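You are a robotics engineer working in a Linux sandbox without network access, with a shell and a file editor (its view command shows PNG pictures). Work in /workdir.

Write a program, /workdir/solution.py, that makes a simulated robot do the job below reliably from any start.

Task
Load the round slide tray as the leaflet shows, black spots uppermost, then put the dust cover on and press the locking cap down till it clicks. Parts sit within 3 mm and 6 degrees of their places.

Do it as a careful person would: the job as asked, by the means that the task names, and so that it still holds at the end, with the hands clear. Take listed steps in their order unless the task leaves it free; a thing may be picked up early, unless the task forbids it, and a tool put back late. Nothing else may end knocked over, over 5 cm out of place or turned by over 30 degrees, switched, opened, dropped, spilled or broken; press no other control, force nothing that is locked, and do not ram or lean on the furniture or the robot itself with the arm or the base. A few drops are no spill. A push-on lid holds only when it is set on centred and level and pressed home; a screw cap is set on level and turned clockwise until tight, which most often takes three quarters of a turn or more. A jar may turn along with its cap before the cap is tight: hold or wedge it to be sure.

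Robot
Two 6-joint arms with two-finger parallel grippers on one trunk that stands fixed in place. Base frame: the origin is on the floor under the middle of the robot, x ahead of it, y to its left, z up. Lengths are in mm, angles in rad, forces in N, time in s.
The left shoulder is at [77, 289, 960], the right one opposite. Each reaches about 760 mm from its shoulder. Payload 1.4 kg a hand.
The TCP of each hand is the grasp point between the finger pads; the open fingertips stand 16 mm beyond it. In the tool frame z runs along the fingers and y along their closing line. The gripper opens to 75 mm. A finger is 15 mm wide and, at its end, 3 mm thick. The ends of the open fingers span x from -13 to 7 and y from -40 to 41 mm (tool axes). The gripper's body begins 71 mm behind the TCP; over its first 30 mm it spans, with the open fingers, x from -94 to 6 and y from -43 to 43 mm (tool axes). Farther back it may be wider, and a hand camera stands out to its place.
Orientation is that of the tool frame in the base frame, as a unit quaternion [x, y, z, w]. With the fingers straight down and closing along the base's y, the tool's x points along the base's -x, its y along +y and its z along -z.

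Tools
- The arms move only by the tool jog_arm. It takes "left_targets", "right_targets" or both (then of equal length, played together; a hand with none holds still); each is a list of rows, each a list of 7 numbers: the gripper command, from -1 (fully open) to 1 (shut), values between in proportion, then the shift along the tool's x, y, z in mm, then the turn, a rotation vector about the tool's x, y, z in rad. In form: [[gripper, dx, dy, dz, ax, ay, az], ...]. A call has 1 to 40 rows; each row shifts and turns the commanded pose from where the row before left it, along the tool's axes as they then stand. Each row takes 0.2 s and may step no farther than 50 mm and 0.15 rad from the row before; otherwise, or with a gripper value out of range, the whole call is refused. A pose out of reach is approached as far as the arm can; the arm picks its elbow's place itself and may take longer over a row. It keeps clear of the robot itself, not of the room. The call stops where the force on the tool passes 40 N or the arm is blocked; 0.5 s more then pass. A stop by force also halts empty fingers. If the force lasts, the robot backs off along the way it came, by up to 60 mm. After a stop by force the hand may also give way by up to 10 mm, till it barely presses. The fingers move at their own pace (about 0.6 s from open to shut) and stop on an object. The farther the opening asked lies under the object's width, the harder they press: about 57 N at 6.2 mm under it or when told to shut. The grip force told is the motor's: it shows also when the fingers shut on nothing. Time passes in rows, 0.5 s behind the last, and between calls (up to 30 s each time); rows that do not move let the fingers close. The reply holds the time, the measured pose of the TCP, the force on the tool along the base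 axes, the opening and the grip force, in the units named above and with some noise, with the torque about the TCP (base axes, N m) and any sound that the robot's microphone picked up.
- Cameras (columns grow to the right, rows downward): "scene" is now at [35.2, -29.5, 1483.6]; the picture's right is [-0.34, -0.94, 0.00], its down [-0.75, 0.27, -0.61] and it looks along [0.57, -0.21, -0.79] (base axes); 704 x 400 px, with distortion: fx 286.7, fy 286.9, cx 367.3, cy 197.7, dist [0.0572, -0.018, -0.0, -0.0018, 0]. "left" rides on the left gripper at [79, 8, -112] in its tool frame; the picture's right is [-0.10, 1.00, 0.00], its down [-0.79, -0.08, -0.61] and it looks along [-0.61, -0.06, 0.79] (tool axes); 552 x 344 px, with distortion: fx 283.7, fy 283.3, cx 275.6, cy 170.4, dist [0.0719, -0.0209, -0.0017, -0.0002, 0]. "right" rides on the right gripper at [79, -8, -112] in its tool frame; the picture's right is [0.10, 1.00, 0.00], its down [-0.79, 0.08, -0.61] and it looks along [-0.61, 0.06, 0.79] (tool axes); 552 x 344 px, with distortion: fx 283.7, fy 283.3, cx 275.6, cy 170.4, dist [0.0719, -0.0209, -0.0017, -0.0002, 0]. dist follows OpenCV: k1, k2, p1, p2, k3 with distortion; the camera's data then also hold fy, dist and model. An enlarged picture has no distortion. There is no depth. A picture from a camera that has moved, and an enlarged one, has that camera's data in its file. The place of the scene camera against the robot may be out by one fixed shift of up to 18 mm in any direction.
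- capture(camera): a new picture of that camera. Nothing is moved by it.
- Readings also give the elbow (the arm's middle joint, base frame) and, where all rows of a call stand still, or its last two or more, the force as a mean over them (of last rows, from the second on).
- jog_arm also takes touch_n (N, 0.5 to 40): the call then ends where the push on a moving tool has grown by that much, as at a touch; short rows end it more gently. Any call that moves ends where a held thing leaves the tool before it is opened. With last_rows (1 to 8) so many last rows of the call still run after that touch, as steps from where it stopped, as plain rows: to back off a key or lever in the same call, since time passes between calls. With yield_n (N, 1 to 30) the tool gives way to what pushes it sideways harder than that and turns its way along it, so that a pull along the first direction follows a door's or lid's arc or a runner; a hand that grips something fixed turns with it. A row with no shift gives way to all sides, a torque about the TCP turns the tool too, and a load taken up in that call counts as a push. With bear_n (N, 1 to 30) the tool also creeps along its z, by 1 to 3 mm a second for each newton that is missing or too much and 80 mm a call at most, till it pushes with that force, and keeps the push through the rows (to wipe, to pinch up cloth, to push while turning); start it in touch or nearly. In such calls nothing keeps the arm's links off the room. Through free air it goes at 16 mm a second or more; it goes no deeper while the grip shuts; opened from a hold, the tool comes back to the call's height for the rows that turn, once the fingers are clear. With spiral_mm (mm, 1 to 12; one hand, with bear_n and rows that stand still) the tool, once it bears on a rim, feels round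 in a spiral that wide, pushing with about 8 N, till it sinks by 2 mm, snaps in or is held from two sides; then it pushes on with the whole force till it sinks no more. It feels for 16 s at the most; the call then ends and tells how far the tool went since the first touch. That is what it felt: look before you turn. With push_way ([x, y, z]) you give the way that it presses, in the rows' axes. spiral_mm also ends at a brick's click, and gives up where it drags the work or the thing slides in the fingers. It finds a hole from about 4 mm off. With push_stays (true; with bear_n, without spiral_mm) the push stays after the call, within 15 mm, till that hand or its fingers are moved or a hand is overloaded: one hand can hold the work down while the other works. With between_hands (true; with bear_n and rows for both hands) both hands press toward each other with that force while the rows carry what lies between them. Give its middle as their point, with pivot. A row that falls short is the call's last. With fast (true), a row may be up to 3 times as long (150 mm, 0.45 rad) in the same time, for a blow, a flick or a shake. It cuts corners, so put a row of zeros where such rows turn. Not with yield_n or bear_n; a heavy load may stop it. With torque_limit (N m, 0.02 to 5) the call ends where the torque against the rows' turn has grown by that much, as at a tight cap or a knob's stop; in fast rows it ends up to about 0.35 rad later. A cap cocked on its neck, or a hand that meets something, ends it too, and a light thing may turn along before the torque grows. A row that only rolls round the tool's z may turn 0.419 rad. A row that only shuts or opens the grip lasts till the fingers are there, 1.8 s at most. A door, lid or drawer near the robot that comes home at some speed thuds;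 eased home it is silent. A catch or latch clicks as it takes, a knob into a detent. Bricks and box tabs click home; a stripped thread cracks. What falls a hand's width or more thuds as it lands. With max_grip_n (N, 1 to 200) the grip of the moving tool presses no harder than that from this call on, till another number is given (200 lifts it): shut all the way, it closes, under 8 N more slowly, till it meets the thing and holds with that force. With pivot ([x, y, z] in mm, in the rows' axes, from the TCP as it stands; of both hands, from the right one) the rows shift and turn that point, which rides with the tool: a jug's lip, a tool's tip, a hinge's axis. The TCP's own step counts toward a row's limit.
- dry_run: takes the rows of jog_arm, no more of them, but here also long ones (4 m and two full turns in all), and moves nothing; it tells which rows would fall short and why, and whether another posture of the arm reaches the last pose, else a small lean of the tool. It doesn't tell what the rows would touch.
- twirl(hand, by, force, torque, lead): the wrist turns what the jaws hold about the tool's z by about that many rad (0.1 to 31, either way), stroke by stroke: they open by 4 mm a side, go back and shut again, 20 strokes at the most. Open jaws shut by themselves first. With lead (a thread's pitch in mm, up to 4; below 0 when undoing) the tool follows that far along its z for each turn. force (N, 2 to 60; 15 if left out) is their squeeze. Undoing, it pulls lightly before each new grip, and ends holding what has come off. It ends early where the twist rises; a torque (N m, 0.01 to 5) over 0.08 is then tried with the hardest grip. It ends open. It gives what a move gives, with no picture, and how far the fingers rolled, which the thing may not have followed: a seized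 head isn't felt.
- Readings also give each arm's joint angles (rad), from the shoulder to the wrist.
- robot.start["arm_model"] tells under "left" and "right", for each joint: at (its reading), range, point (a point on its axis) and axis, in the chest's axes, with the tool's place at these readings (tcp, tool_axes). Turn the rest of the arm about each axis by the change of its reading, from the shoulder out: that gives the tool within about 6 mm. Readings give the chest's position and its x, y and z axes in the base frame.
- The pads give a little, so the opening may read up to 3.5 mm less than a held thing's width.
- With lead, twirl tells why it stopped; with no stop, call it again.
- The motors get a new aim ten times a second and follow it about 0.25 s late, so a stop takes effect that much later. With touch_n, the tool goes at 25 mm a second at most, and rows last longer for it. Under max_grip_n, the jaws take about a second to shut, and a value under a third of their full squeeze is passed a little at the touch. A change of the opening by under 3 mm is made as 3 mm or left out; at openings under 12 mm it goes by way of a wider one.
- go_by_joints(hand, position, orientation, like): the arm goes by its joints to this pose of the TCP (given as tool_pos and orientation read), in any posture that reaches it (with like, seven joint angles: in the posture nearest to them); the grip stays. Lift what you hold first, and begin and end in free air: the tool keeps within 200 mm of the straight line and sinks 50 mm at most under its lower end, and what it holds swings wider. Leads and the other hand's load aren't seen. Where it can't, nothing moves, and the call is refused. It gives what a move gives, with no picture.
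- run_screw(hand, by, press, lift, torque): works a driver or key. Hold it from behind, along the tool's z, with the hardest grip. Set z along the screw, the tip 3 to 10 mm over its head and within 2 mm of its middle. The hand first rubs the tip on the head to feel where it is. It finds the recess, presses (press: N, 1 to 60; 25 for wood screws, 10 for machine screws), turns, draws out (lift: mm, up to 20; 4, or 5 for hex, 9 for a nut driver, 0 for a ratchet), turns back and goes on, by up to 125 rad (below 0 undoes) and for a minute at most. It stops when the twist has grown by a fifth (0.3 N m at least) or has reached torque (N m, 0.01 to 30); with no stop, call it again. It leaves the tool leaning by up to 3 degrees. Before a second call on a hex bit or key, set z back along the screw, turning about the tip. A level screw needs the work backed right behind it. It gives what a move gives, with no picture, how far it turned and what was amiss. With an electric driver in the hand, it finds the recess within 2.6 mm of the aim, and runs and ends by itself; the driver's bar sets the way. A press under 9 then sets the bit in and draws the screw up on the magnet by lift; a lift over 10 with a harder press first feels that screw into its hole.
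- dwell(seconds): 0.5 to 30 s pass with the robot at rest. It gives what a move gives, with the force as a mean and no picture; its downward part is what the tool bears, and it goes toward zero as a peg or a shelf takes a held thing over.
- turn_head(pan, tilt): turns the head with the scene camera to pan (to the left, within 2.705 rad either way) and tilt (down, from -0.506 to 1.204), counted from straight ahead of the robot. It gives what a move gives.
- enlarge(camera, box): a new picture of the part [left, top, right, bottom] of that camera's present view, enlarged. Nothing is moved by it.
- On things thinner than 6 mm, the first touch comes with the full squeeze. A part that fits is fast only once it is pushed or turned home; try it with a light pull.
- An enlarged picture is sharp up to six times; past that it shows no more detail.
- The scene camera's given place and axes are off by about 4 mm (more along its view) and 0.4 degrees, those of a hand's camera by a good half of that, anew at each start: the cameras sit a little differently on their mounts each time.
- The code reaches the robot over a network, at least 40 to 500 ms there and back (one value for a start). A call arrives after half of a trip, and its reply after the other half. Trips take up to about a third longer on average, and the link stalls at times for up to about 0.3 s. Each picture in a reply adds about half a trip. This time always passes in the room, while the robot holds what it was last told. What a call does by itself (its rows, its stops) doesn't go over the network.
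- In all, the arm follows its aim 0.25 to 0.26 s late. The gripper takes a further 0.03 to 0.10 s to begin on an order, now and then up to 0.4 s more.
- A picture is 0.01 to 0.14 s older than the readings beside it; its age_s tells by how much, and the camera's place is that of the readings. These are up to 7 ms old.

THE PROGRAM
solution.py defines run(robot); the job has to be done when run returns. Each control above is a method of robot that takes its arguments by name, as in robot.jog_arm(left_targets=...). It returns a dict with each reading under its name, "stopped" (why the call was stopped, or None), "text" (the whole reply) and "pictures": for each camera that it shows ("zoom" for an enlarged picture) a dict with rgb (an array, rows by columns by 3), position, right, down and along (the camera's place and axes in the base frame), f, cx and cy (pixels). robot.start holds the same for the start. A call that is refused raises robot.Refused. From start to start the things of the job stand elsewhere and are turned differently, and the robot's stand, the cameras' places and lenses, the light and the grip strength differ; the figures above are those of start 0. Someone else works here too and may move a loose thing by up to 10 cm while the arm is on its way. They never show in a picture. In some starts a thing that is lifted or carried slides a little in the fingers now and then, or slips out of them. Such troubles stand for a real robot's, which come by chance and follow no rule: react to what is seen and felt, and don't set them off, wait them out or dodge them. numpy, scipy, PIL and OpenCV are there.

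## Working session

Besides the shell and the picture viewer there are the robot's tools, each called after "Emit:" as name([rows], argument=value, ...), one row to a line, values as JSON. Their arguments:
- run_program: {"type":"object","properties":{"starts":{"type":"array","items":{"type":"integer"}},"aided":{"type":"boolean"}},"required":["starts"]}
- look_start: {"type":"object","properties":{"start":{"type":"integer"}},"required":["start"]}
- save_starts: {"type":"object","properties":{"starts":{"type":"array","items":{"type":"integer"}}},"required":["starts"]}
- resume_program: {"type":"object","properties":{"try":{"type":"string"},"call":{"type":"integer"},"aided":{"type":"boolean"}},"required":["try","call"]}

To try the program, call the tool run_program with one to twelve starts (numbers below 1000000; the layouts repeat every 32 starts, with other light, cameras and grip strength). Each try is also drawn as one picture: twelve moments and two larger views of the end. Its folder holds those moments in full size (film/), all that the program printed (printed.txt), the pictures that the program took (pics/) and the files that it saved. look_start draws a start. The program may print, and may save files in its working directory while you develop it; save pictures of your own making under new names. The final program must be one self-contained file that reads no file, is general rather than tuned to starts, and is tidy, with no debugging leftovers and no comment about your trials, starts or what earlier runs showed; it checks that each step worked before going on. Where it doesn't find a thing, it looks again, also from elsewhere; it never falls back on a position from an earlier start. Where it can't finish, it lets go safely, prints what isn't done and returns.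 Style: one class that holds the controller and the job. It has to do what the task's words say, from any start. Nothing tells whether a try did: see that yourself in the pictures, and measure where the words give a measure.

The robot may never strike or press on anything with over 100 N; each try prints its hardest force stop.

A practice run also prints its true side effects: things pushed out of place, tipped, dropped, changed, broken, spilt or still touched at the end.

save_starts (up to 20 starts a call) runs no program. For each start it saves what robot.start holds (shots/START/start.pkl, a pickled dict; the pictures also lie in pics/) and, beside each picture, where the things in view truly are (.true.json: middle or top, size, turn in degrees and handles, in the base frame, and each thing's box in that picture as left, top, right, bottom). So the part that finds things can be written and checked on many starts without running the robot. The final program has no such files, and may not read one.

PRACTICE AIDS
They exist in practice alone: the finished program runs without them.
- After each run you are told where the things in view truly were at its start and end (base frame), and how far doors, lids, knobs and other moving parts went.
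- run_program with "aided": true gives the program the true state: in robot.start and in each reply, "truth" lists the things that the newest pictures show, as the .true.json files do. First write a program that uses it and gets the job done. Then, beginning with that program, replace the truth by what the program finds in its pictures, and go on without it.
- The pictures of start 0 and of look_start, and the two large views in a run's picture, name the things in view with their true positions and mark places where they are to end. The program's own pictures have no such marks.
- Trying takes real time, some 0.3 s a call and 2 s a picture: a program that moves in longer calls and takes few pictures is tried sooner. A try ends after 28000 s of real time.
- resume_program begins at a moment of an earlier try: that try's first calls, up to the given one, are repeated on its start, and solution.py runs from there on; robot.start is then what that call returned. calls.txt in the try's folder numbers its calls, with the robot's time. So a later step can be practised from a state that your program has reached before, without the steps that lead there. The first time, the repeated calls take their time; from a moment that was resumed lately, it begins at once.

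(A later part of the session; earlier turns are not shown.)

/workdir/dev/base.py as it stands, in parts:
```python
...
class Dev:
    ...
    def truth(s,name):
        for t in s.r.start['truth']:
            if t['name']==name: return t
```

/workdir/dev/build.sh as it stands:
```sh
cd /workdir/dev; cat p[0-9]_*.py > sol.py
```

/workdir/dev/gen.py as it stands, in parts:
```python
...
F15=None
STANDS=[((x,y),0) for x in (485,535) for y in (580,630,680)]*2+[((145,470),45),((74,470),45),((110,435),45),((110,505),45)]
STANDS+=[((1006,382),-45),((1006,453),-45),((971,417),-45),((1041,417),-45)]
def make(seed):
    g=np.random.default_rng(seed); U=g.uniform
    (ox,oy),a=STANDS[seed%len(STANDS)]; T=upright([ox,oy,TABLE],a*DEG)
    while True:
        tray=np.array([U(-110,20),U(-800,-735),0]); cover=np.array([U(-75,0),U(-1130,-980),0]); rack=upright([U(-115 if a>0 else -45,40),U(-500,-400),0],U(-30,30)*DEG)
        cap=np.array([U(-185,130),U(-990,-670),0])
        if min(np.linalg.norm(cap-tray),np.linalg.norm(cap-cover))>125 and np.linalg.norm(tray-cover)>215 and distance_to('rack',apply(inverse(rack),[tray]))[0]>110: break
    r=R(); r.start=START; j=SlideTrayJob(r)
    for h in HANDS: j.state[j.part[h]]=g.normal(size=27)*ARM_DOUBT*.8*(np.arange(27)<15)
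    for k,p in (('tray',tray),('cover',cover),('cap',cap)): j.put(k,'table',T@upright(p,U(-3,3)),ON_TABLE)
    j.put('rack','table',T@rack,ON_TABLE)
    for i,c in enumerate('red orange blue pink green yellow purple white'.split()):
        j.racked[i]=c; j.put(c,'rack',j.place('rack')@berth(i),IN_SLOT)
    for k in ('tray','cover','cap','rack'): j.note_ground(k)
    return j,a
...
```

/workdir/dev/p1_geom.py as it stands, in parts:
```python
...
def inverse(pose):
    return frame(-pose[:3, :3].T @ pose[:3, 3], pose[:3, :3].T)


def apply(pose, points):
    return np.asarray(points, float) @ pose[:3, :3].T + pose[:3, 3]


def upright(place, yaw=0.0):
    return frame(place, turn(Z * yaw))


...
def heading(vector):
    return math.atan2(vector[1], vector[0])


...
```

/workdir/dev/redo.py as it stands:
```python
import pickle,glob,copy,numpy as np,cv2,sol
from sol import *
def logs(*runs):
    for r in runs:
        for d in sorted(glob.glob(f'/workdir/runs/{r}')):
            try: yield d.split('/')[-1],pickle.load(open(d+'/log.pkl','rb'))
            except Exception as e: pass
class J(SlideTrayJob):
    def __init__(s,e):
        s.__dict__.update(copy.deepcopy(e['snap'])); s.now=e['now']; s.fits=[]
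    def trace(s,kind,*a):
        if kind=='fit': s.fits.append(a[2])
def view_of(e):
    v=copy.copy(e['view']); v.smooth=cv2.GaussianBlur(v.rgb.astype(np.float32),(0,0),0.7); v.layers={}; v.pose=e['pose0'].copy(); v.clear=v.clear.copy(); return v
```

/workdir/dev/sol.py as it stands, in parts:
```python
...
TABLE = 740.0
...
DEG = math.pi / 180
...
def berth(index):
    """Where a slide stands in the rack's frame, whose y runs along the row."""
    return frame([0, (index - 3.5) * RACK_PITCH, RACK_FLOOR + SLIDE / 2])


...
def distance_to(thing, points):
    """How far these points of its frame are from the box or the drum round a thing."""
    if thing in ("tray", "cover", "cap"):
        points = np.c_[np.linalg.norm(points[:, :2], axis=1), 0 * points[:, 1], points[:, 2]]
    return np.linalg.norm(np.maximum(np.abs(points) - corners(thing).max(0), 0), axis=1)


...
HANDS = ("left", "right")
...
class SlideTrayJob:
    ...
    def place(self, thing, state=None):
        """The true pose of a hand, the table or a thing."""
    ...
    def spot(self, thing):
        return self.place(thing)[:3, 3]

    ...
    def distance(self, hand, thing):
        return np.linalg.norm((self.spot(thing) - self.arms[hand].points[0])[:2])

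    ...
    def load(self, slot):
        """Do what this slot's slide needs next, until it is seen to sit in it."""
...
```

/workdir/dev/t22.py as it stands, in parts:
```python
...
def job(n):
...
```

```bash
cd /workdir/dev && cat p1_geom.py
```

```text
"""Load the round slide tray, put its dust cover on and click the locking cap home.

Lengths are in mm and angles in rad; a pose is a 4 x 4 matrix. The arms are soft and their
readings are some degrees off, so every grasp and every placing is aimed by fitting a model
of the part to a picture from the camera of the hand that does it.
"""
import copy
import itertools
import math
from types import SimpleNamespace

import cv2
import numpy as np
from scipy.optimize import linear_sum_assignment
from scipy.spatial.transform import Rotation

# The leaflet's order, clockwise from the red mark.
ORDER = ("blue", "yellow", "red", "white", "green", "orange", "purple", "pink")

# Sizes of the parts; heights count from the table.
TABLE = 740.0
SLIDE, SLIDE_THICK = 50.0, 3.0
TRAY_R, TRAY_TOP, RIM_R, RIM_TOP = 88.0, 31.2, 83.0, 33.2
SLOT_R, SLOT_HALF, SLOT_FLOOR, PITCH = 57.0, 2.05, 6.0, math.pi / 6
HUB_R, HUB_TOP, PIN_R, PIN_TOP = 19.8, 57.2, 6.0, 88.0
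RACK_PITCH, RACK_TOP, RACK_HALF, RACK_FLOOR, RACK_GAP = 36.0, 22.0, 33.0, 6.0, 4.6
COVER_R, COVER_TOP, KNOB_R, KNOB_TOP = 92.2, 18.0, 20.0, 34.0
CAP_R, CAP_TOP = 12.6, 20.0

# The tints that edges are sought by; an edge's layer is its tint's number here, 0 is brightness.
TINTS = {"bright": None, "blue": (36, 66, 142), "yellow": (209, 180, 50), "red": (130, 23, 20),
         "white": (220, 215, 215), "green": (46, 110, 58), "orange": (180, 92, 34), "purple": (88, 48, 132),
         "pink": (208, 134, 157), "any": None, "clear": (122, 118, 116), "wood": (163, 127, 89)}
LAYERS = list(TINTS)

X, Y, Z = np.eye(3)
SLIDE_HALF, FILM_HALF = np.array([SLIDE, SLIDE_THICK, SLIDE]) / 2, np.array([18, 2.4, 13])
DEG = math.pi / 180
PROBE = np.array([0.1] * 3 + [0.001] * 3)


# ---------------------------------------------------------------- geometry

def turn(vector):
    return cv2.Rodrigues(np.asarray(vector, float))[0]


def turn_of(rotation):
    return Rotation.from_matrix(rotation).as_rotvec()


def frame(place=(0, 0, 0), rotation=np.eye(3)):
    pose = np.eye(4)
    pose[:3, :3], pose[:3, 3] = rotation, place
    return pose


def nudge(step):
    """The pose of a small shift and turn, given as six numbers."""
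    return frame(step[:3], turn(step[3:6]))


def step_of(pose):
    return np.r_[pose[:3, 3], turn_of(pose[:3, :3])]


def inverse(pose):
    return frame(-pose[:3, :3].T @ pose[:3, 3], pose[:3, :3].T)


def apply(pose, points):
    return np.asarray(points, float) @ pose[:3, :3].T + pose[:3, 3]


def upright(place, yaw=0.0):
    return frame(place, turn(Z * yaw))


def raised(pose, height):
    return frame(Z * height) @ pose


def backed(pose, length):
    """A tool's pose, drawn back along its fingers."""
    return pose @ frame(-Z * length)


def heading(vector):
    return math.atan2(vector[1], vector[0])


def wrap(angle):
    return (angle + math.pi) % math.tau - math.pi


def unit(vector):
    return vector / np.linalg.norm(vector, axis=-1, keepdims=True)


def radial(angles):
    return np.stack([np.cos(angles), np.sin(angles), np.zeros_like(angles)], -1)


def pointing(azimuth, tilt):
    """Fingers down, then leant by tilt so that they point towards azimuth."""
    return turn(Z * azimuth) @ turn(-Y * tilt) @ np.diag([-1.0, 1.0, -1.0])


def square(rotation):
    u, _, v = np.linalg.svd(rotation)
    return u @ v


# ---------------------------------------------------------------- cameras

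def make_view(picture):
    axes = square(np.c_[picture["right"], picture["down"], picture["along"]])
    return SimpleNamespace(
        rgb=picture["rgb"], pose=frame(picture["position"], axes),
        f=np.array([picture["f"], picture.get("fy", picture["f"])]),
        c=np.array([picture["cx"], picture["cy"]]),
        dist=np.array(picture.get("dist", np.zeros(5)), float),
        smooth=cv2.GaussianBlur(picture["rgb"].astype(np.float32), (0, 0), 0.7),
        clear=np.ones(picture["rgb"].shape[:2], np.uint8), layers={})


def hue(rgb):
    """A colour's shares of red, green and blue; the darkest count as grey."""
    rgb = np.asarray(rgb, np.float32) + 5
    return rgb / rgb.sum(-1, keepdims=True)


def layer(view, name):
    """A picture's brightness (1 if well lit), or its likeness (0 to 1) to a tint or to any but wood."""
    if name not in view.layers:
        value = view.smooth.max(2)
        if name == "bright":
            image = value / np.percentile(value, 70)
        elif name == "any":
            image = 1 - layer(view, "wood")
        else:
            tint = hue(TINTS[name])
            span = max(0.11, np.linalg.norm(tint - hue(TINTS["wood"])))
            lit = np.clip((value - 50) / (150 if name == "white" else 30), 0, 1) if span < 0.13 else 1
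            image = np.exp(-np.square(hue(view.smooth) - tint).sum(2) / (0.7 * span) ** 2) * lit
        view.layers[name] = image.astype(np.float32)
    return view.layers[name]


def project(view, points):
    local = (np.asarray(points, float) - view.pose[:3, 3]) @ view.pose[:3, :3]
    depth = np.maximum(local[..., 2], 1.0)
    x, y = local[..., 0] / depth, local[..., 1] / depth
    k1, k2, p1, p2, k3 = view.dist
    r = np.minimum(x * x + y * y, 2.4)
    gain = 1 + r * (k1 + r * (k2 + r * k3))
    return np.stack([x * gain + 2 * p1 * x * y + p2 * (r + 2 * x * x),
                     y * gain + p1 * (r + 2 * y * y) + 2 * p2 * x * y], -1) * view.f + view.c


def on_level(view, pixels, height):
    """Where the rays through these pixels meet a level plane."""
    matrix = np.array([[view.f[0], 0, view.c[0]], [0, view.f[1], view.c[1]], [0, 0, 1]])
    flat = cv2.undistortPoints(np.asarray(pixels, float).reshape(-1, 1, 2), matrix, view.dist)
    rays = np.c_[flat.reshape(-1, 2), np.ones(len(flat))] @ view.pose[:3, :3].T
    return view.pose[:3, 3] + rays * ((height - view.pose[2, 3]) / rays[:, 2:])


def sample(image, pixels, method=cv2.INTER_LINEAR):
    """The picture's values at these pixels; 0 outside of it."""
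    pixels = np.asarray(pixels, np.float32)
    if not pixels.size:
        return np.zeros(pixels.shape[:-1] + image.shape[2:], image.dtype)
    rows = pixels.reshape(len(pixels), -1, 2)
    return cv2.remap(image, rows, None, method).reshape(pixels.shape[:-1] + image.shape[2:])


def in_sight(view, points):
    return sample(view.clear, project(view, points), cv2.INTER_NEAREST) > 0


def hand_pieces(width):
    """Corners of the convex pieces of a gripper that is open so wide, in its tool frame."""
    outline = ((16, -7, 3), (0, -19, 7), (-40, -55, 18), (-66, -97, 25))
    pieces = [np.array([(x, side * (width / 2 + y), z) for z, back, thick in outline[i:i + 2]
                        for x in (6, back) for y in (0, thick)])
              for side in (1, -1) for i in range(3)]
    reach = max(52, width / 2 + 25)
    pieces.append(np.array([(x, y, z) for x in (-97, 10) for y in (-reach, reach) for z in (-62, -95)]))
    return pieces


def blank(view, points, margin):
    """Mark the outline round these points as hidden."""
    hull = cv2.convexHull(np.clip(project(view, points), -4000, 4000).astype(np.int32))
    cv2.fillConvexPoly(view.clear, hull, 0)
    if margin:
        cv2.polylines(view.clear, [hull], True, 0, 2 * margin)


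# ---------------------------------------------------------------- fitting edges

def edge_set(points, along, rising, tint="bright"):
    """Points on edges, each with the edge's direction and the side on which its layer rises."""
    points = np.asarray(points, float).reshape(-1, 3)
    spread = [np.broadcast_to(v, points.shape) for v in (along, rising)]
    return np.c_[points, spread[0], spread[1], np.full(len(points), LAYERS.index(tint))]


def edge_normals(view, pose, edges):
    """Where the edge points lie in the picture, and which way their layers rise there."""
    points = apply(pose, edges[:, :3])
    pixels = project(view, points)
    along = unit(project(view, points + 0.5 * edges[:, 3:6] @ pose[:3, :3].T) - pixels + 1e-9)
    normal = np.c_[-along[:, 1], along[:, 0]]
    rising = project(view, points + 0.5 * edges[:, 6:9] @ pose[:3, :3].T) - pixels
    return pixels, normal * np.where((rising * normal).sum(1) < 0, -1, 1)[:, None]


def seek_edges(view, pose, edges, reach):
    """Search across each edge for the sharpest step at which its layer rises; white in shade may also fall."""
    pixels, normal = edge_normals(view, pose, edges)
    offsets = np.arange(-reach - 1, reach + 1.01, 0.5)
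    path = pixels[:, None] + offsets[:, None] * normal[:, None]
    rise, gate = np.zeros((2, len(edges), len(offsets) - 2))
    for index in np.unique(edges[:, 9]).astype(int):
        chosen, image = edges[:, 9] == index, layer(view, LAYERS[index])
        if index == 0:
            profile = sample(image, path[chosen])
            rise[chosen], gate[chosen] = profile[:, 2:] - profile[:, :-2], 1
        else:
            profile, inner, step = sample(view.smooth, path[chosen]) / 220, path[chosen, 1:-1], normal[chosen, None]
            rise[chosen] = np.linalg.norm(profile[:, 2:] - profile[:, :-2], axis=2)
            gain = sample(image, inner + 1.6 * step) - sample(image, inner - 2.2 * step)
            gate[chosen] = np.clip(2.5 * gain, 0.35 * (LAYERS[index] == "white"), 1)
    clear = sample(view.clear, path, cv2.INTER_NEAREST) > 0
    rise[~(clear[:, 2:] & clear[:, :-2])] = -1
    peaks = (rise[:, 1:-1] >= np.maximum(rise[:, :-2], rise[:, 2:])) & (np.minimum(rise[:, :-2], rise[:, 2:]) > 0)
    merit = peaks * rise[:, 1:-1] * gate[:, 1:-1]
    rows, best = np.arange(len(edges)), (merit * (1 - 0.35 * (offsets[2:-2] / reach) ** 2)).argmax(1)
    low, top, high = (rise[rows, best + i] for i in range(3))
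    offset = offsets[best + 2] + 0.25 * (low - high) / np.minimum(low - 2 * top + high, -1e-9)
    seen = clear[:, len(offsets) // 2]
    found = seen & (merit[rows, best] > np.where(edges[:, 9] == 0, 0.02, 0.012))
    return pixels + np.where(found, offset, 0)[:, None] * normal, normal, found, seen


def fit_edges(view, pose, model, reaches, expected, weight):
    """Move a pose until the model's edges lie on the picture's.

    model(eye) gives the edges seen from a point of the thing's frame; weight (6 x 6) holds the
    pose to the expected one. Blur may move all edges alike, which is fitted too. The result
    tells how many edge points agree, what share that is of those in sight, and how firmly they
    fix each of the six directions.
    """
    nudges = [nudge(row) for row in np.diag(PROBE)]
    for reach in reaches:
        edges = model(apply(inverse(pose), view.pose[:3, 3]))
        targets, normal, found, seen = seek_edges(view, pose, edges, reach)
        if found.sum() < 8:
            return SimpleNamespace(pose=pose, agree=0, share=0.0, seen=seen.sum())
        points, targets, normal = edges[found, :3], targets[found], normal[found]

        def misses(trial):
            return ((project(view, apply(trial, points)) - targets) * normal).sum(1)

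        scale, blur = max(0.7, reach / 3.5), 0.0
        for soft in (2 * scale, 1.4 * scale, scale, scale):
            miss = misses(pose)
            slope = np.stack([misses(pose @ small) - miss for small in nudges], 1) / PROBE
            trust = 1 / (soft * (1 + ((miss - blur) / soft) ** 2)) ** 2
            common = trust / (trust.sum() + 0.4 ** -2)
            blur = common @ miss
            firmness = slope.T @ (trust[:, None] * (slope - common @ slope))
            pull = slope.T @ (trust * (miss - blur)) + weight @ step_of(inverse(expected) @ pose)
            pose = pose @ nudge(-np.linalg.solve(firmness + weight, pull))
    agree = int((np.abs(misses(pose) - np.clip(blur, -0.5, 0.5)) < 0.9).sum())
    return SimpleNamespace(pose=pose, agree=agree, share=agree / seen.sum(), seen=seen.sum(), firmness=firmness)


def likely_shifts(view, pose, model, spread, count):
    """Poses within this spread (6 x 6) that move the whole outline onto the picture's edges."""
    edges = model(apply(inverse(pose), view.pose[:3, 3]))
    edges = edges[::max(1, len(edges) // 160)]
    pixels, normal = edge_normals(view, pose, edges)
    middle = edges[:, :3].mean(0)
    slope = np.stack([project(view, apply(pose @ nudge(row), middle)) - project(view, apply(pose, middle))
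                      for row in np.diag(PROBE)], 1) / PROBE
    scatter = slope @ spread @ slope.T
    reach = int(min(90, 3.2 * math.sqrt(scatter.diagonal().max()))) // 2 * 2 + 2
    steps = np.arange(-reach, reach + 1, 2)
    shifts = np.stack(np.meshgrid(steps, steps, indexing="ij"), -1)
    places = np.rint(pixels).astype(int) + shifts[:, :, None]
    column = np.clip(places[..., 0], 0, view.clear.shape[1] - 1)
    row = np.clip(places[..., 1], 0, view.clear.shape[0] - 1)
    clear = cv2.erode(view.clear, np.ones((5, 5)), borderValue=0)
    score = np.zeros(shifts.shape[:2], np.float32)
    for index in np.unique(edges[:, 9]).astype(int):
        chosen = edges[:, 9] == index
        down, right = (g * clear for g in np.gradient(cv2.GaussianBlur(layer(view, LAYERS[index]), (0, 0), 1.6)))
        at = row[..., chosen], column[..., chosen]
        score += np.tanh(20 * (right[at] * normal[chosen, 0] + down[at] * normal[chosen, 1])).sum(-1)
    tops = score >= cv2.dilate(score, np.ones((5, 5)))
    best = shifts[tops][np.argsort(-score[tops])[:count]]
    return [pose @ nudge(spread @ slope.T @ np.linalg.solve(scatter, shift)) for shift in best]


def match(view, expected, model, spread, good=0.75):
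    """The best fit of a model within this spread (6 x 6) of its expected pose."""
    weight = np.linalg.inv(spread)
    fits = [fit_edges(view, expected, model, (6, 4, 3, 2), expected, weight)]
    if fits[0].share < good:
        fits += [fit_edges(view, start, model, (9, 7, 5, 4, 3, 2, 2), expected, weight)
                 for start in likely_shifts(view, expected, model, spread, 5)]
    return max(fits, key=lambda fit: fit.agree * fit.share)


def behind_post(points, eye, radius, top):
    """Whether an upright post on the frame's origin hides these points."""
    way = eye - points
    last = np.clip((top - points[:, 2]) / np.maximum(way[:, 2], 1e-6), 0, 1)
    nearest = np.clip(-(points[:, :2] * way[:, :2]).sum(1) / (way[:, :2] ** 2).sum(1), 0, last)
    gap = np.linalg.norm(points[:, :2] + nearest[:, None] * way[:, :2], axis=1)
    return (gap < radius) & (points[:, 2] < top)


def behind_box(points, eye, half):
    """Whether a box of these half sizes about the frame's origin hides these points."""
    way = eye - points + 1e-9
    first, second = (-half - points) / way, (half - points) / way
    enter, leave = np.minimum(first, second).max(1), np.maximum(first, second).min(1)
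    return (enter < leave) & (leave > 0) & (enter < 1)


def behind_slide(points, eye, slide, margin=2.0):
    back = inverse(slide)
    return behind_box(apply(back, points), apply(back, eye), SLIDE_HALF + margin)


def post_sides(eye, radius, heights, outward=1, tint="bright"):
    """The two upright outlines of a post on the frame's origin."""
    spread = math.acos(min(1.0, radius / math.hypot(eye[0], eye[1])))
    sides = radial(heading(eye) + np.array([spread, -spread]))
    return np.vstack([edge_set(side * radius + np.outer(heights, Z), Z, outward * side, tint) for side in sides])


def ring_edges(eye, radius, height, facing, count=72, outward=1, tint="bright"):
    """The part of a level ring whose outside faces the eye by a cosine within this range."""
    out = radial((np.arange(count) + 0.5) * math.tau / count)
    cosine = (unit((eye - out * radius) * [1, 1, 0]) * out).sum(1)
    out = out[(cosine >= facing[0]) & (cosine <= facing[1])]
    return edge_set(out * radius + Z * height, np.cross(Z, out), outward * out, tint)


# ---------------------------------------------------------------- the tray

def seat(slot):
    """Where a slide stands in the tray's frame; slot 0 is the first, and x points to the hub."""
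    return upright(radial(np.array(-slot * PITCH)) * SLOT_R + Z * (SLOT_FLOOR + SLIDE / 2), math.pi - slot * PITCH)


def tray_edges(eye, loaded=()):
    """The edges of the tray's rim, slots and hub; none if it is seen almost level."""
    if eye[2] < RIM_TOP + 26:
        return np.zeros((0, 10))
    parts = [ring_edges(eye, TRAY_R, RIM_TOP, (-1, -0.1)), ring_edges(eye, TRAY_R, 0, (0.4, 1), 48)]
    for slot in range(12):
        out = radial(np.array(-slot * PITCH))
        across = np.cross(Z, out)
        slant = eye @ across / max(eye[2] - TRAY_TOP, 1.0)
        line = np.outer(np.arange(36.0, 78, 4), out)
        for side in (1, -1) if slot not in loaded else ():
            if side * slant > 0.59:
                parts.append(edge_set(line + side * 3.4 * across + Z * TRAY_TOP, out, side * across))
            elif side * slant > -1.1:
                parts.append(edge_set(line + side * SLOT_HALF * across + Z * (TRAY_TOP - 2.3), out, side * across))
        if eye @ out > 31.2 - 0.5 * (eye[2] - TRAY_TOP):
            parts.append(edge_set(31.2 * out + np.outer([-5.5, 5.5], across) + Z * TRAY_TOP, across, out))
        out = radial(np.array((0.5 - slot) * PITCH))
        across = np.cross(Z, out)
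        chord = 81.8 * out + np.outer([-10.0, -5, 0, 5, 10], across) + Z * TRAY_TOP
        lip = chord + (eye - chord) * (RIM_TOP - TRAY_TOP) / max(eye[2] - TRAY_TOP, 1.0)
        hidden = np.linalg.norm(lip[:, :2], axis=1) > RIM_R
        lip = unit(lip[hidden] * [1, 1, 0])
        parts += [edge_set(chord[~hidden], across, -out), edge_set(lip * RIM_R + Z * RIM_TOP, np.cross(Z, lip), -lip)]
    edges = np.vstack(parts)
    edges = edges[~behind_post(edges[:, :3], eye, HUB_R + 2, HUB_TOP + 2)]
    edges = np.vstack([edges, ring_edges(eye, HUB_R, HUB_TOP, (-1, -0.3), 36), post_sides(eye, HUB_R, [44, 48, 52])])
    hidden = behind_post(edges[:, :3], eye, PIN_R + 2, PIN_TOP + 2)
    for slot in loaded:
        hidden |= behind_slide(edges[:, :3], eye, seat(slot))
    return edges[~hidden]
```

```bash
cd /workdir/dev && sed -i 's/^STANDS+=.*/STANDS+=[((1003,322),-45),((1038,287),-45),((1038,357),-45),((1003,392),-45)]/' gen.py && sh build.sh && time python3 gen.py "range(200)"; cat t22.py t39.py
```

```text
0 120 failed 1
45 40 failed 38
-45 40 failed 23
12 45 ['fartray'] [55, 45, 55, 55, 50] {'tray': [694, -75], 'cover': [819, -286], 'cap': [571, -158], 'rack': [435, 163]} 27
13 45 ['white', 'drawcover', 'cover'] [25, 25, None, 35] {'tray': [602, -55], 'cover': [835, -311], 'cap': [438, -154], 'rack': [288, 111]} 52
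14 45 ['drawcover', 'cover'] [40, 40, 40, None, 50] {'tray': [673, -105], 'cover': [786, -298], 'cap': [651, -354], 'rack': [413, 90]} 55
15 45 ['red', 'drawcover', 'cover'] [50, 45, None, 50] {'tray': [652, -13], 'cover': [842, -243], 'cap': [714, -187], 'rack': [484, 175]} 68
17 -45 ['white'] [50, 60, 15, 15] {'tray': [403, -193], 'cover': [244, -419], 'cap': [479, -373], 'rack': [719, -37]} -20
18 -45 ['blue', 'white'] [65, 15, 15] {'tray': [420, -128], 'cover': [321, -332], 'cap': [524, -224], 'rack': [773, 49]} -73
32 45 ['drawcover', 'cover', 'drawcap', 'cap'] [30, 30, 30, None, None] {'tray': [626, -159], 'cover': [827, -254], 'cap': [892, -110], 'rack': [386, 69]} 64
33 45 ['drawcover', 'cover'] [30, 25, 25, None, 30] {'tray': [577, -107], 'cover': [841, -307], 'cap': [718, -194], 'rack': [385, 125]} 60
34 45 ['drawcap', 'cap'] [30, 25, 25, 45, None] {'tray': [558, -168], 'cover': [800, -335], 'cap': [762, -78], 'rack': [380, 109]} 68
36 -45 ['white'] [55, 55, 15, 15] {'tray': [394, -164], 'cover': [241, -429], 'cap': [423, -387], 'rack': [695, -5]} -43
38 -45 ['white'] [45, 55, 15, 15] {'tray': [474, -179], 'cover': [283, -321], 'cap': [353, -111], 'rack': [678, 28]} -57
52 45 ['white', 'drawcover', 'cover'] [35, 30, None, 45] {'tray': [663, -90], 'cover': [918, -354], 'cap': [663, -302], 'rack': [409, 164]} 39
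53 45 ['white'] [25, 25, 30, 35] {'tray': [530, -139], 'cover': [739, -266], 'cap': [571, 19], 'rack': [311, 94]} 64
54 45 ['drawcover', 'cover'] [35, 35, 35, None, 45] {'tray': [673, -108], 'cover': [855, -412], 'cap': [668, -359], 'rack': [386, 93]} 25
55 45 ['drawcover', 'cover', 'drawcap', 'cap'] [35, 35, 35, None, None] {'tray': [634, -22], 'cover': [843, -311], 'cap': [875, -100], 'rack': [383, 177]} 57
57 -45 ['white'] [55, 60, 15, 15] {'tray': [479, -242], 'cover': [267, -468], 'cap': [435, -378], 'rack': [687, -47]} -49
58 -45 ['white'] [50, 60, -5, 15] {'tray': [445, -163], 'cover': [215, -416], 'cap': [430, -365], 'rack': [700, 1]} -65
59 -45 ['white'] [25, 40, 0, 15] {'tray': [452, -112], 'cover': [197, -320], 'cap': [412, -370], 'rack': [640, 70]} -75
72 45 ['fartray', 'drawcover', 'cover', 'cap'] [45, 45, 45, None, None] {'tray': [710, -96], 'cover': [891, -358], 'cap': [660, -283], 'rack': [474, 136]} 49
73 45 ['white', 'drawcover', 'cover', 'drawcap', 'cap'] [30, 35, None, None] {'tray': [631, -94], 'cover': [868, -330], 'cap': [823, -144], 'rack': [358, 57]} 56
74 45 ['drawcover', 'cover'] [30, 30, 50, None, 40] {'tray': [646, -113], 'cover': [842, -301], 'cap': [509, -158], 'rack': [434, 163]} 16
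78 -45 ['blue', 'white'] [55, 15, 15] {'tray': [495, -154], 'cover': [275, -326], 'cap': [439, -393], 'rack': [757, 54]} -61
92 45 ['white', 'drawcover', 'cover'] [40, 40, None, 50] {'tray': [685, -115], 'cover': [874, -328], 'cap': [571, -216], 'rack': [361, 100]} 17
93 45 ['white', 'drawcover', 'cover'] [40, 30, None, 30] {'tray': [520, -126], 'cover': [857, -313], 'cap': [653, -265], 'rack': [362, 171]} 71
94 45 ['drawcover', 'cover', 'drawcap', 'cap'] [25, 25, 25, None, None] {'tray': [584, -150], 'cover': [889, -374], 'cap': [808, -129], 'rack': [400, 55]} 49
95 45 ['drawcover', 'cover', 'drawcap', 'cap'] [50, 45, 35, None, None] {'tray': [624, -88], 'cover': [852, -290], 'cap': [743, -141], 'rack': [440, 179]} 64
96 -45 ['white'] [45, 60, -5, 20] {'tray': [460, -199], 'cover': [232, -401], 'cap': [592, -256], 'rack': [698, 17]} -69
98 -45 ['white'] [40, 50, -5, 15] {'tray': [520, -179], 'cover': [221, -362], 'cap': [283, -157], 'rack': [683, 55]} -58
99 -45 ['white'] [35, 40, 0, 15] {'tray': [458, -109], 'cover': [197, -334], 'cap': [466, -300], 'rack': [660, 66]} -54
112 45 ['drawcover', 'cover'] [25, 25, 25, None, 45] {'tray': [605, -124], 'cover': [932, -338], 'cap': [702, -232], 'rack': [391, 79]} 65
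113 45 ['white', 'drawcap', 'cap'] [25, 25, 40, None] {'tray': [563, -161], 'cover': [784, -318], 'cap': [762, -36], 'rack': [365, 112]} 20
114 45 ['drawcap', 'cap'] [25, 25, 25, 45, None] {'tray': [601, -191], 'cover': [797, -357], 'cap': [845, -193], 'rack': [378, 41]} 75
115 45 ['drawcover', 'cover'] [55, 50, 40, None, 50] {'tray': [649, -27], 'cover': [825, -292], 'cap': [680, -323], 'rack': [461, 188]} 68
116 -45 ['white'] [40, 55, 15, 15] {'tray': [421, -216], 'cover': [262, -395], 'cap': [249, -173], 'rack': [688, 47]} -69
117 -45 ['white'] [45, 65, 15, 15] {'tray': [482, -274], 'cover': [256, -453], 'cap': [335, -328], 'rack': [705, -44]} -33
118 -45 ['white'] [40, 55, 15, 15] {'tray': [408, -120], 'cover': [321, -320], 'cap': [509, -355], 'rack': [681, 27]} -70
132 45 ['drawcover', 'cover', 'cap'] [45, 40, 45, None, None] {'tray': [609, -123], 'cover': [837, -249], 'cap': [704, 68], 'rack': [466, 170]} 47
133 45 ['drawcover', 'cover'] [25, 25, 30, None, 40] {'tray': [583, -83], 'cover': [834, -323], 'cap': [763, -132], 'rack': [398, 119]} 45
134 45 ['drawcover', 'cover', 'drawcap', 'cap'] [25, 25, 45, None, None] {'tray': [613, -134], 'cover': [896, -358], 'cap': [828, -229], 'rack': [440, 84]} 16
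135 45 ['drawcover', 'cover', 'drawcap', 'cap'] [40, 40, 55, None, None] {'tray': [626, -59], 'cover': [853, -327], 'cap': [757, 31], 'rack': [465, 184]} 36
138 -45 ['white'] [40, 55, 15, 25] {'tray': [501, -163], 'cover': [309, -308], 'cap': [620, -217], 'rack': [693, 70]} -73
139 -45 ['white'] [45, 50, 0, 15] {'tray': [390, -83], 'cover': [235, -272], 'cap': [544, -202], 'rack': [703, 121]} -44
152 45 ['drawcover', 'cover', 'drawcap', 'cap'] [45, 40, 40, None, None] {'tray': [652, -72], 'cover': [842, -264], 'cap': [739, 35], 'rack': [499, 145]} 52
153 45 ['drawcover', 'cover'] [40, 35, 25, None, 45] {'tray': [518, -128], 'cover': [824, -361], 'cap': [708, -256], 'rack': [411, 154]} 66
154 45 ['drawcover', 'cover', 'cap'] [35, 35, 35, None, None] {'tray': [621, -124], 'cover': [846, -385], 'cap': [671, 2], 'rack': [476, 105]} 47
155 45 ['white', 'drawcap', 'cap'] [25, 25, 45, None] {'tray': [588, -72], 'cover': [807, -260], 'cap': [793, -54], 'rack': [358, 148]} 28
158 -45 ['blue', 'white'] [60, 15, 15] {'tray': [519, -184], 'cover': [281, -357], 'cap': [460, -400], 'rack': [767, 60]} -54
165 0 ['drawcap', 'cap'] [25, 25, 25, 15, None] {'tray': [485, -82], 'cover': [518, -309], 'cap': [660, 9], 'rack': [563, 192]} -23
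172 45 ['drawcover', 'cover', 'drawcap', 'cap'] [25, 25, 35, None, None] {'tray': [606, -115], 'cover': [890, -318], 'cap': [803, -199], 'rack': [443, 113]} 40
173 45 ['drawcover', 'cover'] [25, 25, 40, None, 35] {'tray': [616, -91], 'cover': [782, -306], 'cap': [661, -271], 'rack': [356, 78]} 60
174 45 ['drawcover', 'cover'] [30, 30, 40, None, 45] {'tray': [660, -145], 'cover': [899, -362], 'cap': [692, -316], 'rack': [410, 88]} 63
175 45 ['drawcover', 'cover'] [30, 30, 25, None, 40] {'tray': [625, -62], 'cover': [855, -339], 'cap': [673, -219], 'rack': [372, 105]} 63
177 -45 ['white'] [45, 60, 15, 15] {'tray': [454, -231], 'cover': [275, -433], 'cap': [443, -450], 'rack': [714, -72]} -28
179 -45 ['white'] [45, 50, -10, 15] {'tray': [467, -164], 'cover': [214, -291], 'cap': [355, 2], 'rack': [703, 117]} -39
192 45 ['drawcover', 'cover', 'drawcap', 'cap'] [40, 45, 60, None, None] {'tray': [666, -85], 'cover': [881, -372], 'cap': [828, -190], 'rack': [477, 187]} 31
193 45 ['white', 'drawcover', 'cover', 'drawcap', 'cap'] [25, 25, None, None] {'tray': [592, -61], 'cover': [844, -327], 'cap': [841, -155], 'rack': [382, 125]} 49
194 45 ['drawcover', 'cover', 'drawcap', 'cap'] [30, 25, 25, None, None] {'tray': [573, -148], 'cover': [815, -286], 'cap': [758, -84], 'rack': [403, 78]} 64
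195 45 ['drawcover', 'cover', 'drawcap', 'cap'] [25, 30, 55, None, None] {'tray': [597, -131], 'cover': [866, -274], 'cap': [692, -50], 'rack': [437, 149]} 25
196 -45 ['white'] [50, 55, 15, 15] {'tray': [491, -212], 'cover': [259, -404], 'cap': [341, -90], 'rack': [714, 17]} -48
197 -45 ['blue'] [55, 65, 15, -15] {'tray': [517, -251], 'cover': [289, -441], 'cap': [214, -285], 'rack': [735, 9]} -16
198 -45 ['blue', 'white'] [60, 15, 15] {'tray': [506, -167], 'cover': [251, -333], 'cap': [307, -193], 'rack': [764, 52]} -47
199 -45 ['white'] [45, 55, 15, 15] {'tray': [449, -130], 'cover': [169, -344], 'cap': [268, -113], 'rack': [721, 108]} -60
import pickle,numpy as np,time,sys
from sol import *
class R: pass
def job(n):
    d=f'/workdir/runs/{12 if n<8 else 13:03d}_start{n}'
    tr,start=pickle.load(open(d+'/truth.pkl','rb')); r=R(); r.start=start; j=SlideTrayJob(r)
    for k,name in (('tray','round slide tray'),('cover','dust cover'),('cap','locking cap')):
        j.put(k,'table',upright(tr[name]['centre'],(tr[name]['yaw']-90)*DEG),ON_TABLE)
    a,b=np.array(tr['red slide']['centre']),np.array(tr['white slide']['centre'])
    j.put('rack','table',upright((a+b)/2,heading(a-b)+np.pi/2),ON_TABLE)
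    for i,c in enumerate('red orange blue pink green yellow purple white'.split()):
        j.racked[i]=c; j.put(c,'rack',j.place('rack')@berth(i),IN_SLOT)
    for k in ('tray','cover','cap','rack'): j.note_ground(k)
    return j
if __name__=='__main__':
  for n in range(16):
    j=job(n); t=time.time(); out=[]
    for th in ('cover','cap'):
        p=j.plan_round(th); out.append(p and (p[0][0],round(p[1]/DEG)))
    for a in (3,-3):
        p=j.plan_turn(a); out.append((p[0][0],round(p[1]/DEG),round(p[2]/DEG)))
    sl=[]
    for s in range(8):
        try: p=j.plan_slide(s); sl.append(p[0][0]+str(round(p[1]/DEG)))
        except RuntimeError: sl.append('--')
    print(n,out,*sl,round(time.time()-t,1))
from redo import *
np.set_printoptions(precision=1,suppress=True,linewidth=170)
name,L=next(logs('037_start76')); j=J(L[-1]); 
def why(j,hand,pose,bend=.45,slack=.1):
    balls,radii=apply(pose,HAND_BALLS[:,:3]),HAND_BALLS[:,3]; h=balls[:,2]-TABLE
    tl=np.maximum((j.ground-balls@COMPASS.T).min(1)+.25*h,balls[:,2]-LEAFLET_TOP)-radii
    tr=(np.min([h,j.room(balls)],axis=0)-radii)[2:]
    read,q=j.command(hand,pose)
    return f"leaf {tl.min():.0f} rest {tr.min():.0f} q {None if q is None else (q/DEG).round()} ok {j.reachable(hand,pose,bend=bend)}"
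if __name__=='__main__':
  print(j.spot('red'),j.margin)
  for hand in HANDS:
    for tilt in range(35,66,5):
        g=j.slide_grasp(hand,'red',tilt*DEG); print(hand,tilt,why(j,hand,g),'|',j.reachable(hand,backed(g,55),bend=.45),why(j,hand,raised(g,70)),np.array(j.facings(hand,tilt*DEG,.45))/DEG)
real	3m26.121s
user	6m46.696s
sys	0m0.492s
```

```bash
cd /workdir/dev && cat > t40.py <<'E'
from t22 import *
np.set_printoptions(precision=0,suppress=True,linewidth=170)
for n in range(16):
    d=f'/workdir/runs/{12 if n<8 else 13:03d}_start{n}'
    tr,start=pickle.load(open(d+'/truth.pkl','rb'))
    j=job(n)
    if n==0: print(tr.keys(), j.arms['left'].points[0], j.arms['right'].points[0])
    other={k:(np.round(v['centre'][:2]).tolist(),round(v['yaw'])) for k,v in tr.items() if 'slide' not in k and k not in('dust cover','locking cap')}
    print(n,*[f"{k} {j.spot(k)[:2]} d{min(j.distance(h,k) for h in HANDS):.0f}" for k in ('tray','cover','cap','rack')],round(heading(j.place('rack')[:3,0])/DEG), 'red',j.spot('red')[:2],'white',j.spot('white')[:2], other)
E
python3 t40.py
```

```text
dict_keys(['round slide tray', 'blue slide', 'yellow slide', 'red slide', 'white slide', 'green slide', 'orange slide', 'purple slide', 'pink slide', 'dust cover', 'locking cap', 'blue ticket pad', 'front cover', 'ribbed board', 'box leaflet', 'slide sorter', 'slide leaflet']) [ 60. 300. 919.] [  60. -300.  919.]
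0 tray [635. -96.] d610 cover [ 799. -282.] d739 cap [ 533. -191.] d485 rack [402.  54.] d421 30 red [465. -55.] white [339. 163.] {'blue ticket pad': ([206.0, 532.0], -45), 'front cover': ([145.0, 470.0], -45), 'ribbed board': ([85.0, 530.0], -45), 'box leaflet': ([220.0, 750.0], 135)}
1 tray [ 574. -101.] d551 cover [ 757. -277.] d697 cap [ 484. -193.] d437 rack [347.  49.] d381 24 red [398. -66.] white [296. 164.] {'blue ticket pad': ([136.0, 532.0], -45), 'box leaflet': ([149.0, 750.0], 135), 'ribbed board': ([14.0, 530.0], -45)}
2 tray [512. -29.] d527 cover [ 553. -307.] d493 cap [ 397. -245.] d341 rack [542. 284.] d482 -20 red [499. 166.] white [585. 403.] {'black divider': ([445.0, 730.0], -90), 'front cover': ([535.0, 730.0], -90)}
3 tray [ 466. -107.] d450 cover [ 447. -388.] d397 cap [ 320. -184.] d285 rack [511. 197.] d462 1 red [514.  71.] white [508. 323.] {'black divider': ([395.0, 630.0], -90), 'front cover': ([485.0, 630.0], -90), 'ribbed board': ([485.0, 715.0], -90), 'yellow ticket pad': ([398.0, 800.0], -90), 'blue ticket pad': ([572.0, 630.0], -90)}
4 tray [ 496. -119.] d472 cover [ 521. -457.] d487 cap [ 573. -272.] d514 rack [526. 162.] d486 -22 red [480.  45.] white [573. 279.] {'black divider': ([445.0, 630.0], -90), 'front cover': ([535.0, 630.0], -90), 'ribbed board': ([535.0, 715.0], -90), 'yellow ticket pad': ([448.0, 800.0], -90)}
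5 tray [ 493. -115.] d471 cover [ 495. -363.] d439 cap [ 633. -343.] d575 rack [528. 208.] d477 -14 red [499.  85.] white [558. 330.] {'black divider': ([444.0, 630.0], -90), 'front cover': ([535.0, 630.0], -90), 'yellow ticket pad': ([448.0, 800.0], -90), 'ribbed board': ([535.0, 715.0], -90)}
6 tray [620. -76.] d603 cover [ 795. -302.] d735 cap [ 538. -207.] d487 rack [418. 132.] d395 40 red [499.  36.] white [336. 229.] {'blue ticket pad': ([136.0, 532.0], -45), 'box leaflet': ([149.0, 750.0], 135), 'ribbed board': ([14.0, 530.0], -45)}
7 tray [ 483. -157.] d446 cover [ 459. -449.] d426 cap [ 304. -270.] d246 rack [467. 160.] d430 25 red [520.  45.] white [414. 274.] {'black divider': ([395.0, 580.0], -90), 'front cover': ([485.0, 580.0], -90), 'ribbed board': ([485.0, 665.0], -90), 'yellow ticket pad': ([398.0, 750.0], -90)}
8 tray [ 481. -162.] d443 cover [ 483. -491.] d464 cap [630. -49.] d623 rack [492. 134.] d464 26 red [547.  20.] white [438. 247.] {'black divider': ([444.0, 630.0], -90), 'front cover': ([535.0, 630.0], -90), 'yellow ticket pad': ([448.0, 800.0], -90), 'ribbed board': ([535.0, 715.0], -90)}
9 tray [ 553. -170.] d510 cover [ 525. -546.] d526 cap [ 419. -319.] d360 rack [531. 168.] d489 -20 red [487.  50.] white [575. 286.] {'black divider': ([445.0, 580.0], -90), 'front cover': ([535.0, 580.0], -90), 'yellow ticket pad': ([448.0, 750.0], -90), 'ribbed board': ([535.0, 665.0], -90)}
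10 tray [ 441. -117.] d423 cover [ 411. -366.] d357 cap [ 590. -184.] d542 rack [497. 236.] d441 7 red [513. 111.] white [481. 361.] {'black divider': ([395.0, 680.0], -90), 'front cover': ([485.0, 680.0], -90)}
11 tray [ 547. -133.] d515 cover [ 532. -352.] d475 cap [ 396. -307.] d336 rack [572. 229.] d517 -1 red [570. 103.] white [575. 355.] {'black divider': ([445.0, 630.0], -90), 'front cover': ([535.0, 630.0], -90), 'yellow ticket pad': ([448.0, 800.0], -90), 'ribbed board': ([535.0, 715.0], -90)}
12 tray [ 525. -131.] d495 cover [ 492. -486.] d470 cap [ 439. -326.] d380 rack [561. 158.] d521 28 red [621.  47.] white [501. 269.] {'black divider': ([445.0, 630.0], -90), 'front cover': ([535.0, 630.0], -90), 'ribbed board': ([535.0, 715.0], -90), 'yellow ticket pad': ([448.0, 800.0], -90)}
13 tray [ 378. -191.] d336 cover [ 478. -460.] d448 cap [ 564. -172.] d520 rack [522. 122.] d496 15 red [556.   0.] white [489. 243.] {'black divider': ([395.0, 580.0], -90), 'front cover': ([485.0, 580.0], -90), 'ribbed board': ([485.0, 665.0], -90), 'yellow ticket pad': ([398.0, 750.0], -90), 'blue ticket pad': ([572.0, 580.0], -90)}
14 tray [ 471. -101.] d457 cover [ 484. -376.] d431 cap [ 316. -305.] d256 rack [501. 274.] d442 -29 red [440. 164.] white [562. 385.] {'black divider': ([395.0, 680.0], -90), 'front cover': ([485.0, 680.0], -90), 'ribbed board': ([485.0, 765.0], -90), 'yellow ticket pad': ([398.0, 850.0], -90)}
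15 tray [ 430. -194.] d385 cover [ 184. -435.] d183 cap [ 249. -286.] d190 rack [566.  86.] d550 -63 red [455.  28.] white [678. 144.] {'type leaflet': ([468.0, -503.0], 45)}
```

```bash
cd /workdir/dev && python3 - <<'E'
s=open('gen.py').read()
s=s.replace("""distance_to('rack',apply(inverse(rack),[tray]))[0]>110: break""","""distance_to('rack',apply(inverse(rack),[tray]))[0]>110:
            pts=apply(T,[tray+Z*40,cover+Z*17,cap+Z*10,apply(rack@berth(0),0*Z),apply(rack@berth(7),0*Z)])
            if np.minimum(*(np.linalg.norm(pts-[77,s*289,960],axis=1) for s in (1,-1))).max()<750: break""")
s=s.replace("""    while True:
        tray=""","""    while True:
        if a: T=upright([ox+U(-30,30),oy+U(-30,30),TABLE],a*DEG)
        tray=""")
s=s.replace("U(-1130,-980)","U(-1130,-980) if a<=0 else U(-1060,-960)")
s=s.replace("STANDS=[((x,y),0) for x in (485,535) for y in (580,630,680)]*2+","STANDS=[((x,y),0) for x in (485,535) for y in (580,630,680)]+")
open('gen.py','w').write(s)
E
time timeout 550 python3 gen.py "range(112)"
```

```text
0 48 failed 0
45 32 failed 21
-45 32 failed 16
6 45 ['drawcover', 'cover'] [40, 35, 25, None, 35] {'tray': [570, -109], 'cover': [785, -208], 'cap': [668, -305], 'rack': [441, 122]} 59
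7 45 ['drawcap', 'cap'] [25, 25, 30, 35, None] {'tray': [583, -75], 'cover': [776, -289], 'cap': [732, -2], 'rack': [381, 105]} 36
8 45 ['white'] [30, 30, 40, 40] {'tray': [633, -87], 'cover': [782, -331], 'cap': [615, -238], 'rack': [379, 153]} 52
9 45 ['white'] [25, 25, 45, 35] {'tray': [560, -89], 'cover': [780, -268], 'cap': [649, -191], 'rack': [332, 162]} 35
10 -45 ['white'] [60, 60, -5, 15] {'tray': [386, -188], 'cover': [211, -411], 'cap': [287, -304], 'rack': [722, 6]} -28
11 -45 ['white'] [35, 55, 15, 15] {'tray': [425, -175], 'cover': [221, -484], 'cap': [252, -334], 'rack': [673, -68]} -38
20 45 ['drawcap', 'cap'] [25, 25, 30, 35, None] {'tray': [589, -115], 'cover': [760, -278], 'cap': [714, -130], 'rack': [386, 88]} 30
21 45 ['drawcover'] [40, 40, 40, 55, 25] {'tray': [552, -146], 'cover': [741, -278], 'cap': [603, -286], 'rack': [392, 197]} 55
22 45 ['drawcap', 'cap'] [45, 35, 25, 40, None] {'tray': [592, -160], 'cover': [789, -312], 'cap': [736, -163], 'rack': [456, 122]} 61
24 -45 ['white'] [35, 50, 0, 15] {'tray': [394, -105], 'cover': [182, -425], 'cap': [409, -264], 'rack': [659, 34]} -64
27 -45 ['white'] [30, 40, 15, 15] {'tray': [397, -103], 'cover': [296, -331], 'cap': [485, -307], 'rack': [644, 73]} -57
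35 45 ['white'] [25, 25, 35, 40] {'tray': [575, -112], 'cover': [751, -299], 'cap': [738, -145], 'rack': [349, 168]} 21
36 45 ['white'] [35, 30, 45, 40] {'tray': [642, -114], 'cover': [787, -301], 'cap': [617, -296], 'rack': [360, 115]} 30
37 45 ['white'] [25, 25, 35, 50] {'tray': [573, -88], 'cover': [769, -216], 'cap': [707, 51], 'rack': [335, 153]} 18
39 -45 ['white'] [55, 55, 15, 15] {'tray': [488, -240], 'cover': [266, -451], 'cap': [327, -314], 'rack': [675, -23]} -39
40 -45 ['white'] [40, 50, 0, 15] {'tray': [421, -127], 'cover': [226, -416], 'cap': [250, -231], 'rack': [680, 54]} -52
50 45 ['drawcap', 'cap'] [35, 35, 35, 35, None] {'tray': [595, -122], 'cover': [764, -276], 'cap': [739, -9], 'rack': [458, 122]} 49
51 45 ['drawcap', 'cap'] [45, 40, 35, 40, None] {'tray': [582, -135], 'cover': [785, -299], 'cap': [736, -37], 'rack': [391, 201]} 63
55 -45 ['white'] [35, 45, -5, 15] {'tray': [388, -126], 'cover': [174, -395], 'cap': [322, -236], 'rack': [664, 78]} -55
62 45 ['drawcap', 'cap'] [25, 25, 25, 45, None] {'tray': [603, -161], 'cover': [786, -275], 'cap': [749, -73], 'rack': [360, 61]} 23
64 45 ['drawcap', 'cap'] [25, 25, 50, 40, None] {'tray': [564, -203], 'cover': [783, -311], 'cap': [777, -170], 'rack': [439, 87]} 16
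66 -45 ['white'] [45, 50, 15, 15] {'tray': [420, -132], 'cover': [291, -347], 'cap': [579, -259], 'rack': [680, 37]} -47
67 -45 ['white'] [50, 65, 15, 15] {'tray': [456, -164], 'cover': [273, -423], 'cap': [358, -260], 'rack': [718, -23]} -26
68 -45 ['white'] [45, 50, 15, 15] {'tray': [484, -143], 'cover': [310, -346], 'cap': [283, -194], 'rack': [697, 86]} -38
69 -45 ['white'] [30, 40, 15, 15] {'tray': [446, -89], 'cover': [252, -261], 'cap': [564, -195], 'rack': [655, 97]} -56
77 45 ['drawcap', 'cap'] [30, 30, 40, 35, None] {'tray': [586, -133], 'cover': [777, -285], 'cap': [665, -10], 'rack': [445, 132]} 37
79 45 ['white'] [25, 25, 35, 40] {'tray': [555, -80], 'cover': [784, -227], 'cap': [672, 17], 'rack': [361, 128]} 21
82 -45 ['white'] [40, 50, 15, 15] {'tray': [398, -112], 'cover': [284, -313], 'cap': [466, -251], 'rack': [695, 91]} -51
90 45 ['drawcap', 'cap'] [30, 30, 35, 45, None] {'tray': [617, -132], 'cover': [797, -292], 'cap': [770, -111], 'rack': [394, 167]} 46
91 45 ['white'] [25, 25, 40, 45] {'tray': [509, -114], 'cover': [781, -266], 'cap': [614, -2], 'rack': [361, 181]} 33
94 -45 ['white'] [45, 45, 15, 15] {'tray': [479, -254], 'cover': [264, -447], 'cap': [461, -126], 'rack': [643, -9]} -55
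96 -45 ['white'] [35, 45, -5, 15] {'tray': [439, -143], 'cover': [215, -421], 'cap': [325, -213], 'rack': [658, 20]} -63
97 -45 ['white'] [35, 40, 0, 15] {'tray': [420, -176], 'cover': [182, -409], 'cap': [291, -75], 'rack': [660, 94]} -52
104 45 ['fartray'] [50, 50, 45, 55, 50] {'tray': [679, -51], 'cover': [766, -266], 'cap': [505, -157], 'rack': [414, 162]} 62
105 45 ['white', 'drawcap', 'cap'] [25, 25, 45, None] {'tray': [585, -158], 'cover': [788, -267], 'cap': [752, -64], 'rack': [371, 141]} 17
107 45 ['white', 'drawcap', 'cap'] [25, 25, 40, None] {'tray': [577, -147], 'cover': [782, -252], 'cap': [711, -97], 'rack': [365, 111]} 21
109 -45 ['white'] [55, 65, 15, 15] {'tray': [480, -269], 'cover': [241, -497], 'cap': [365, -450], 'rack': [715, -1]} -25
real	2m10.322s
user	4m17.593s
sys	0m0.231s
```

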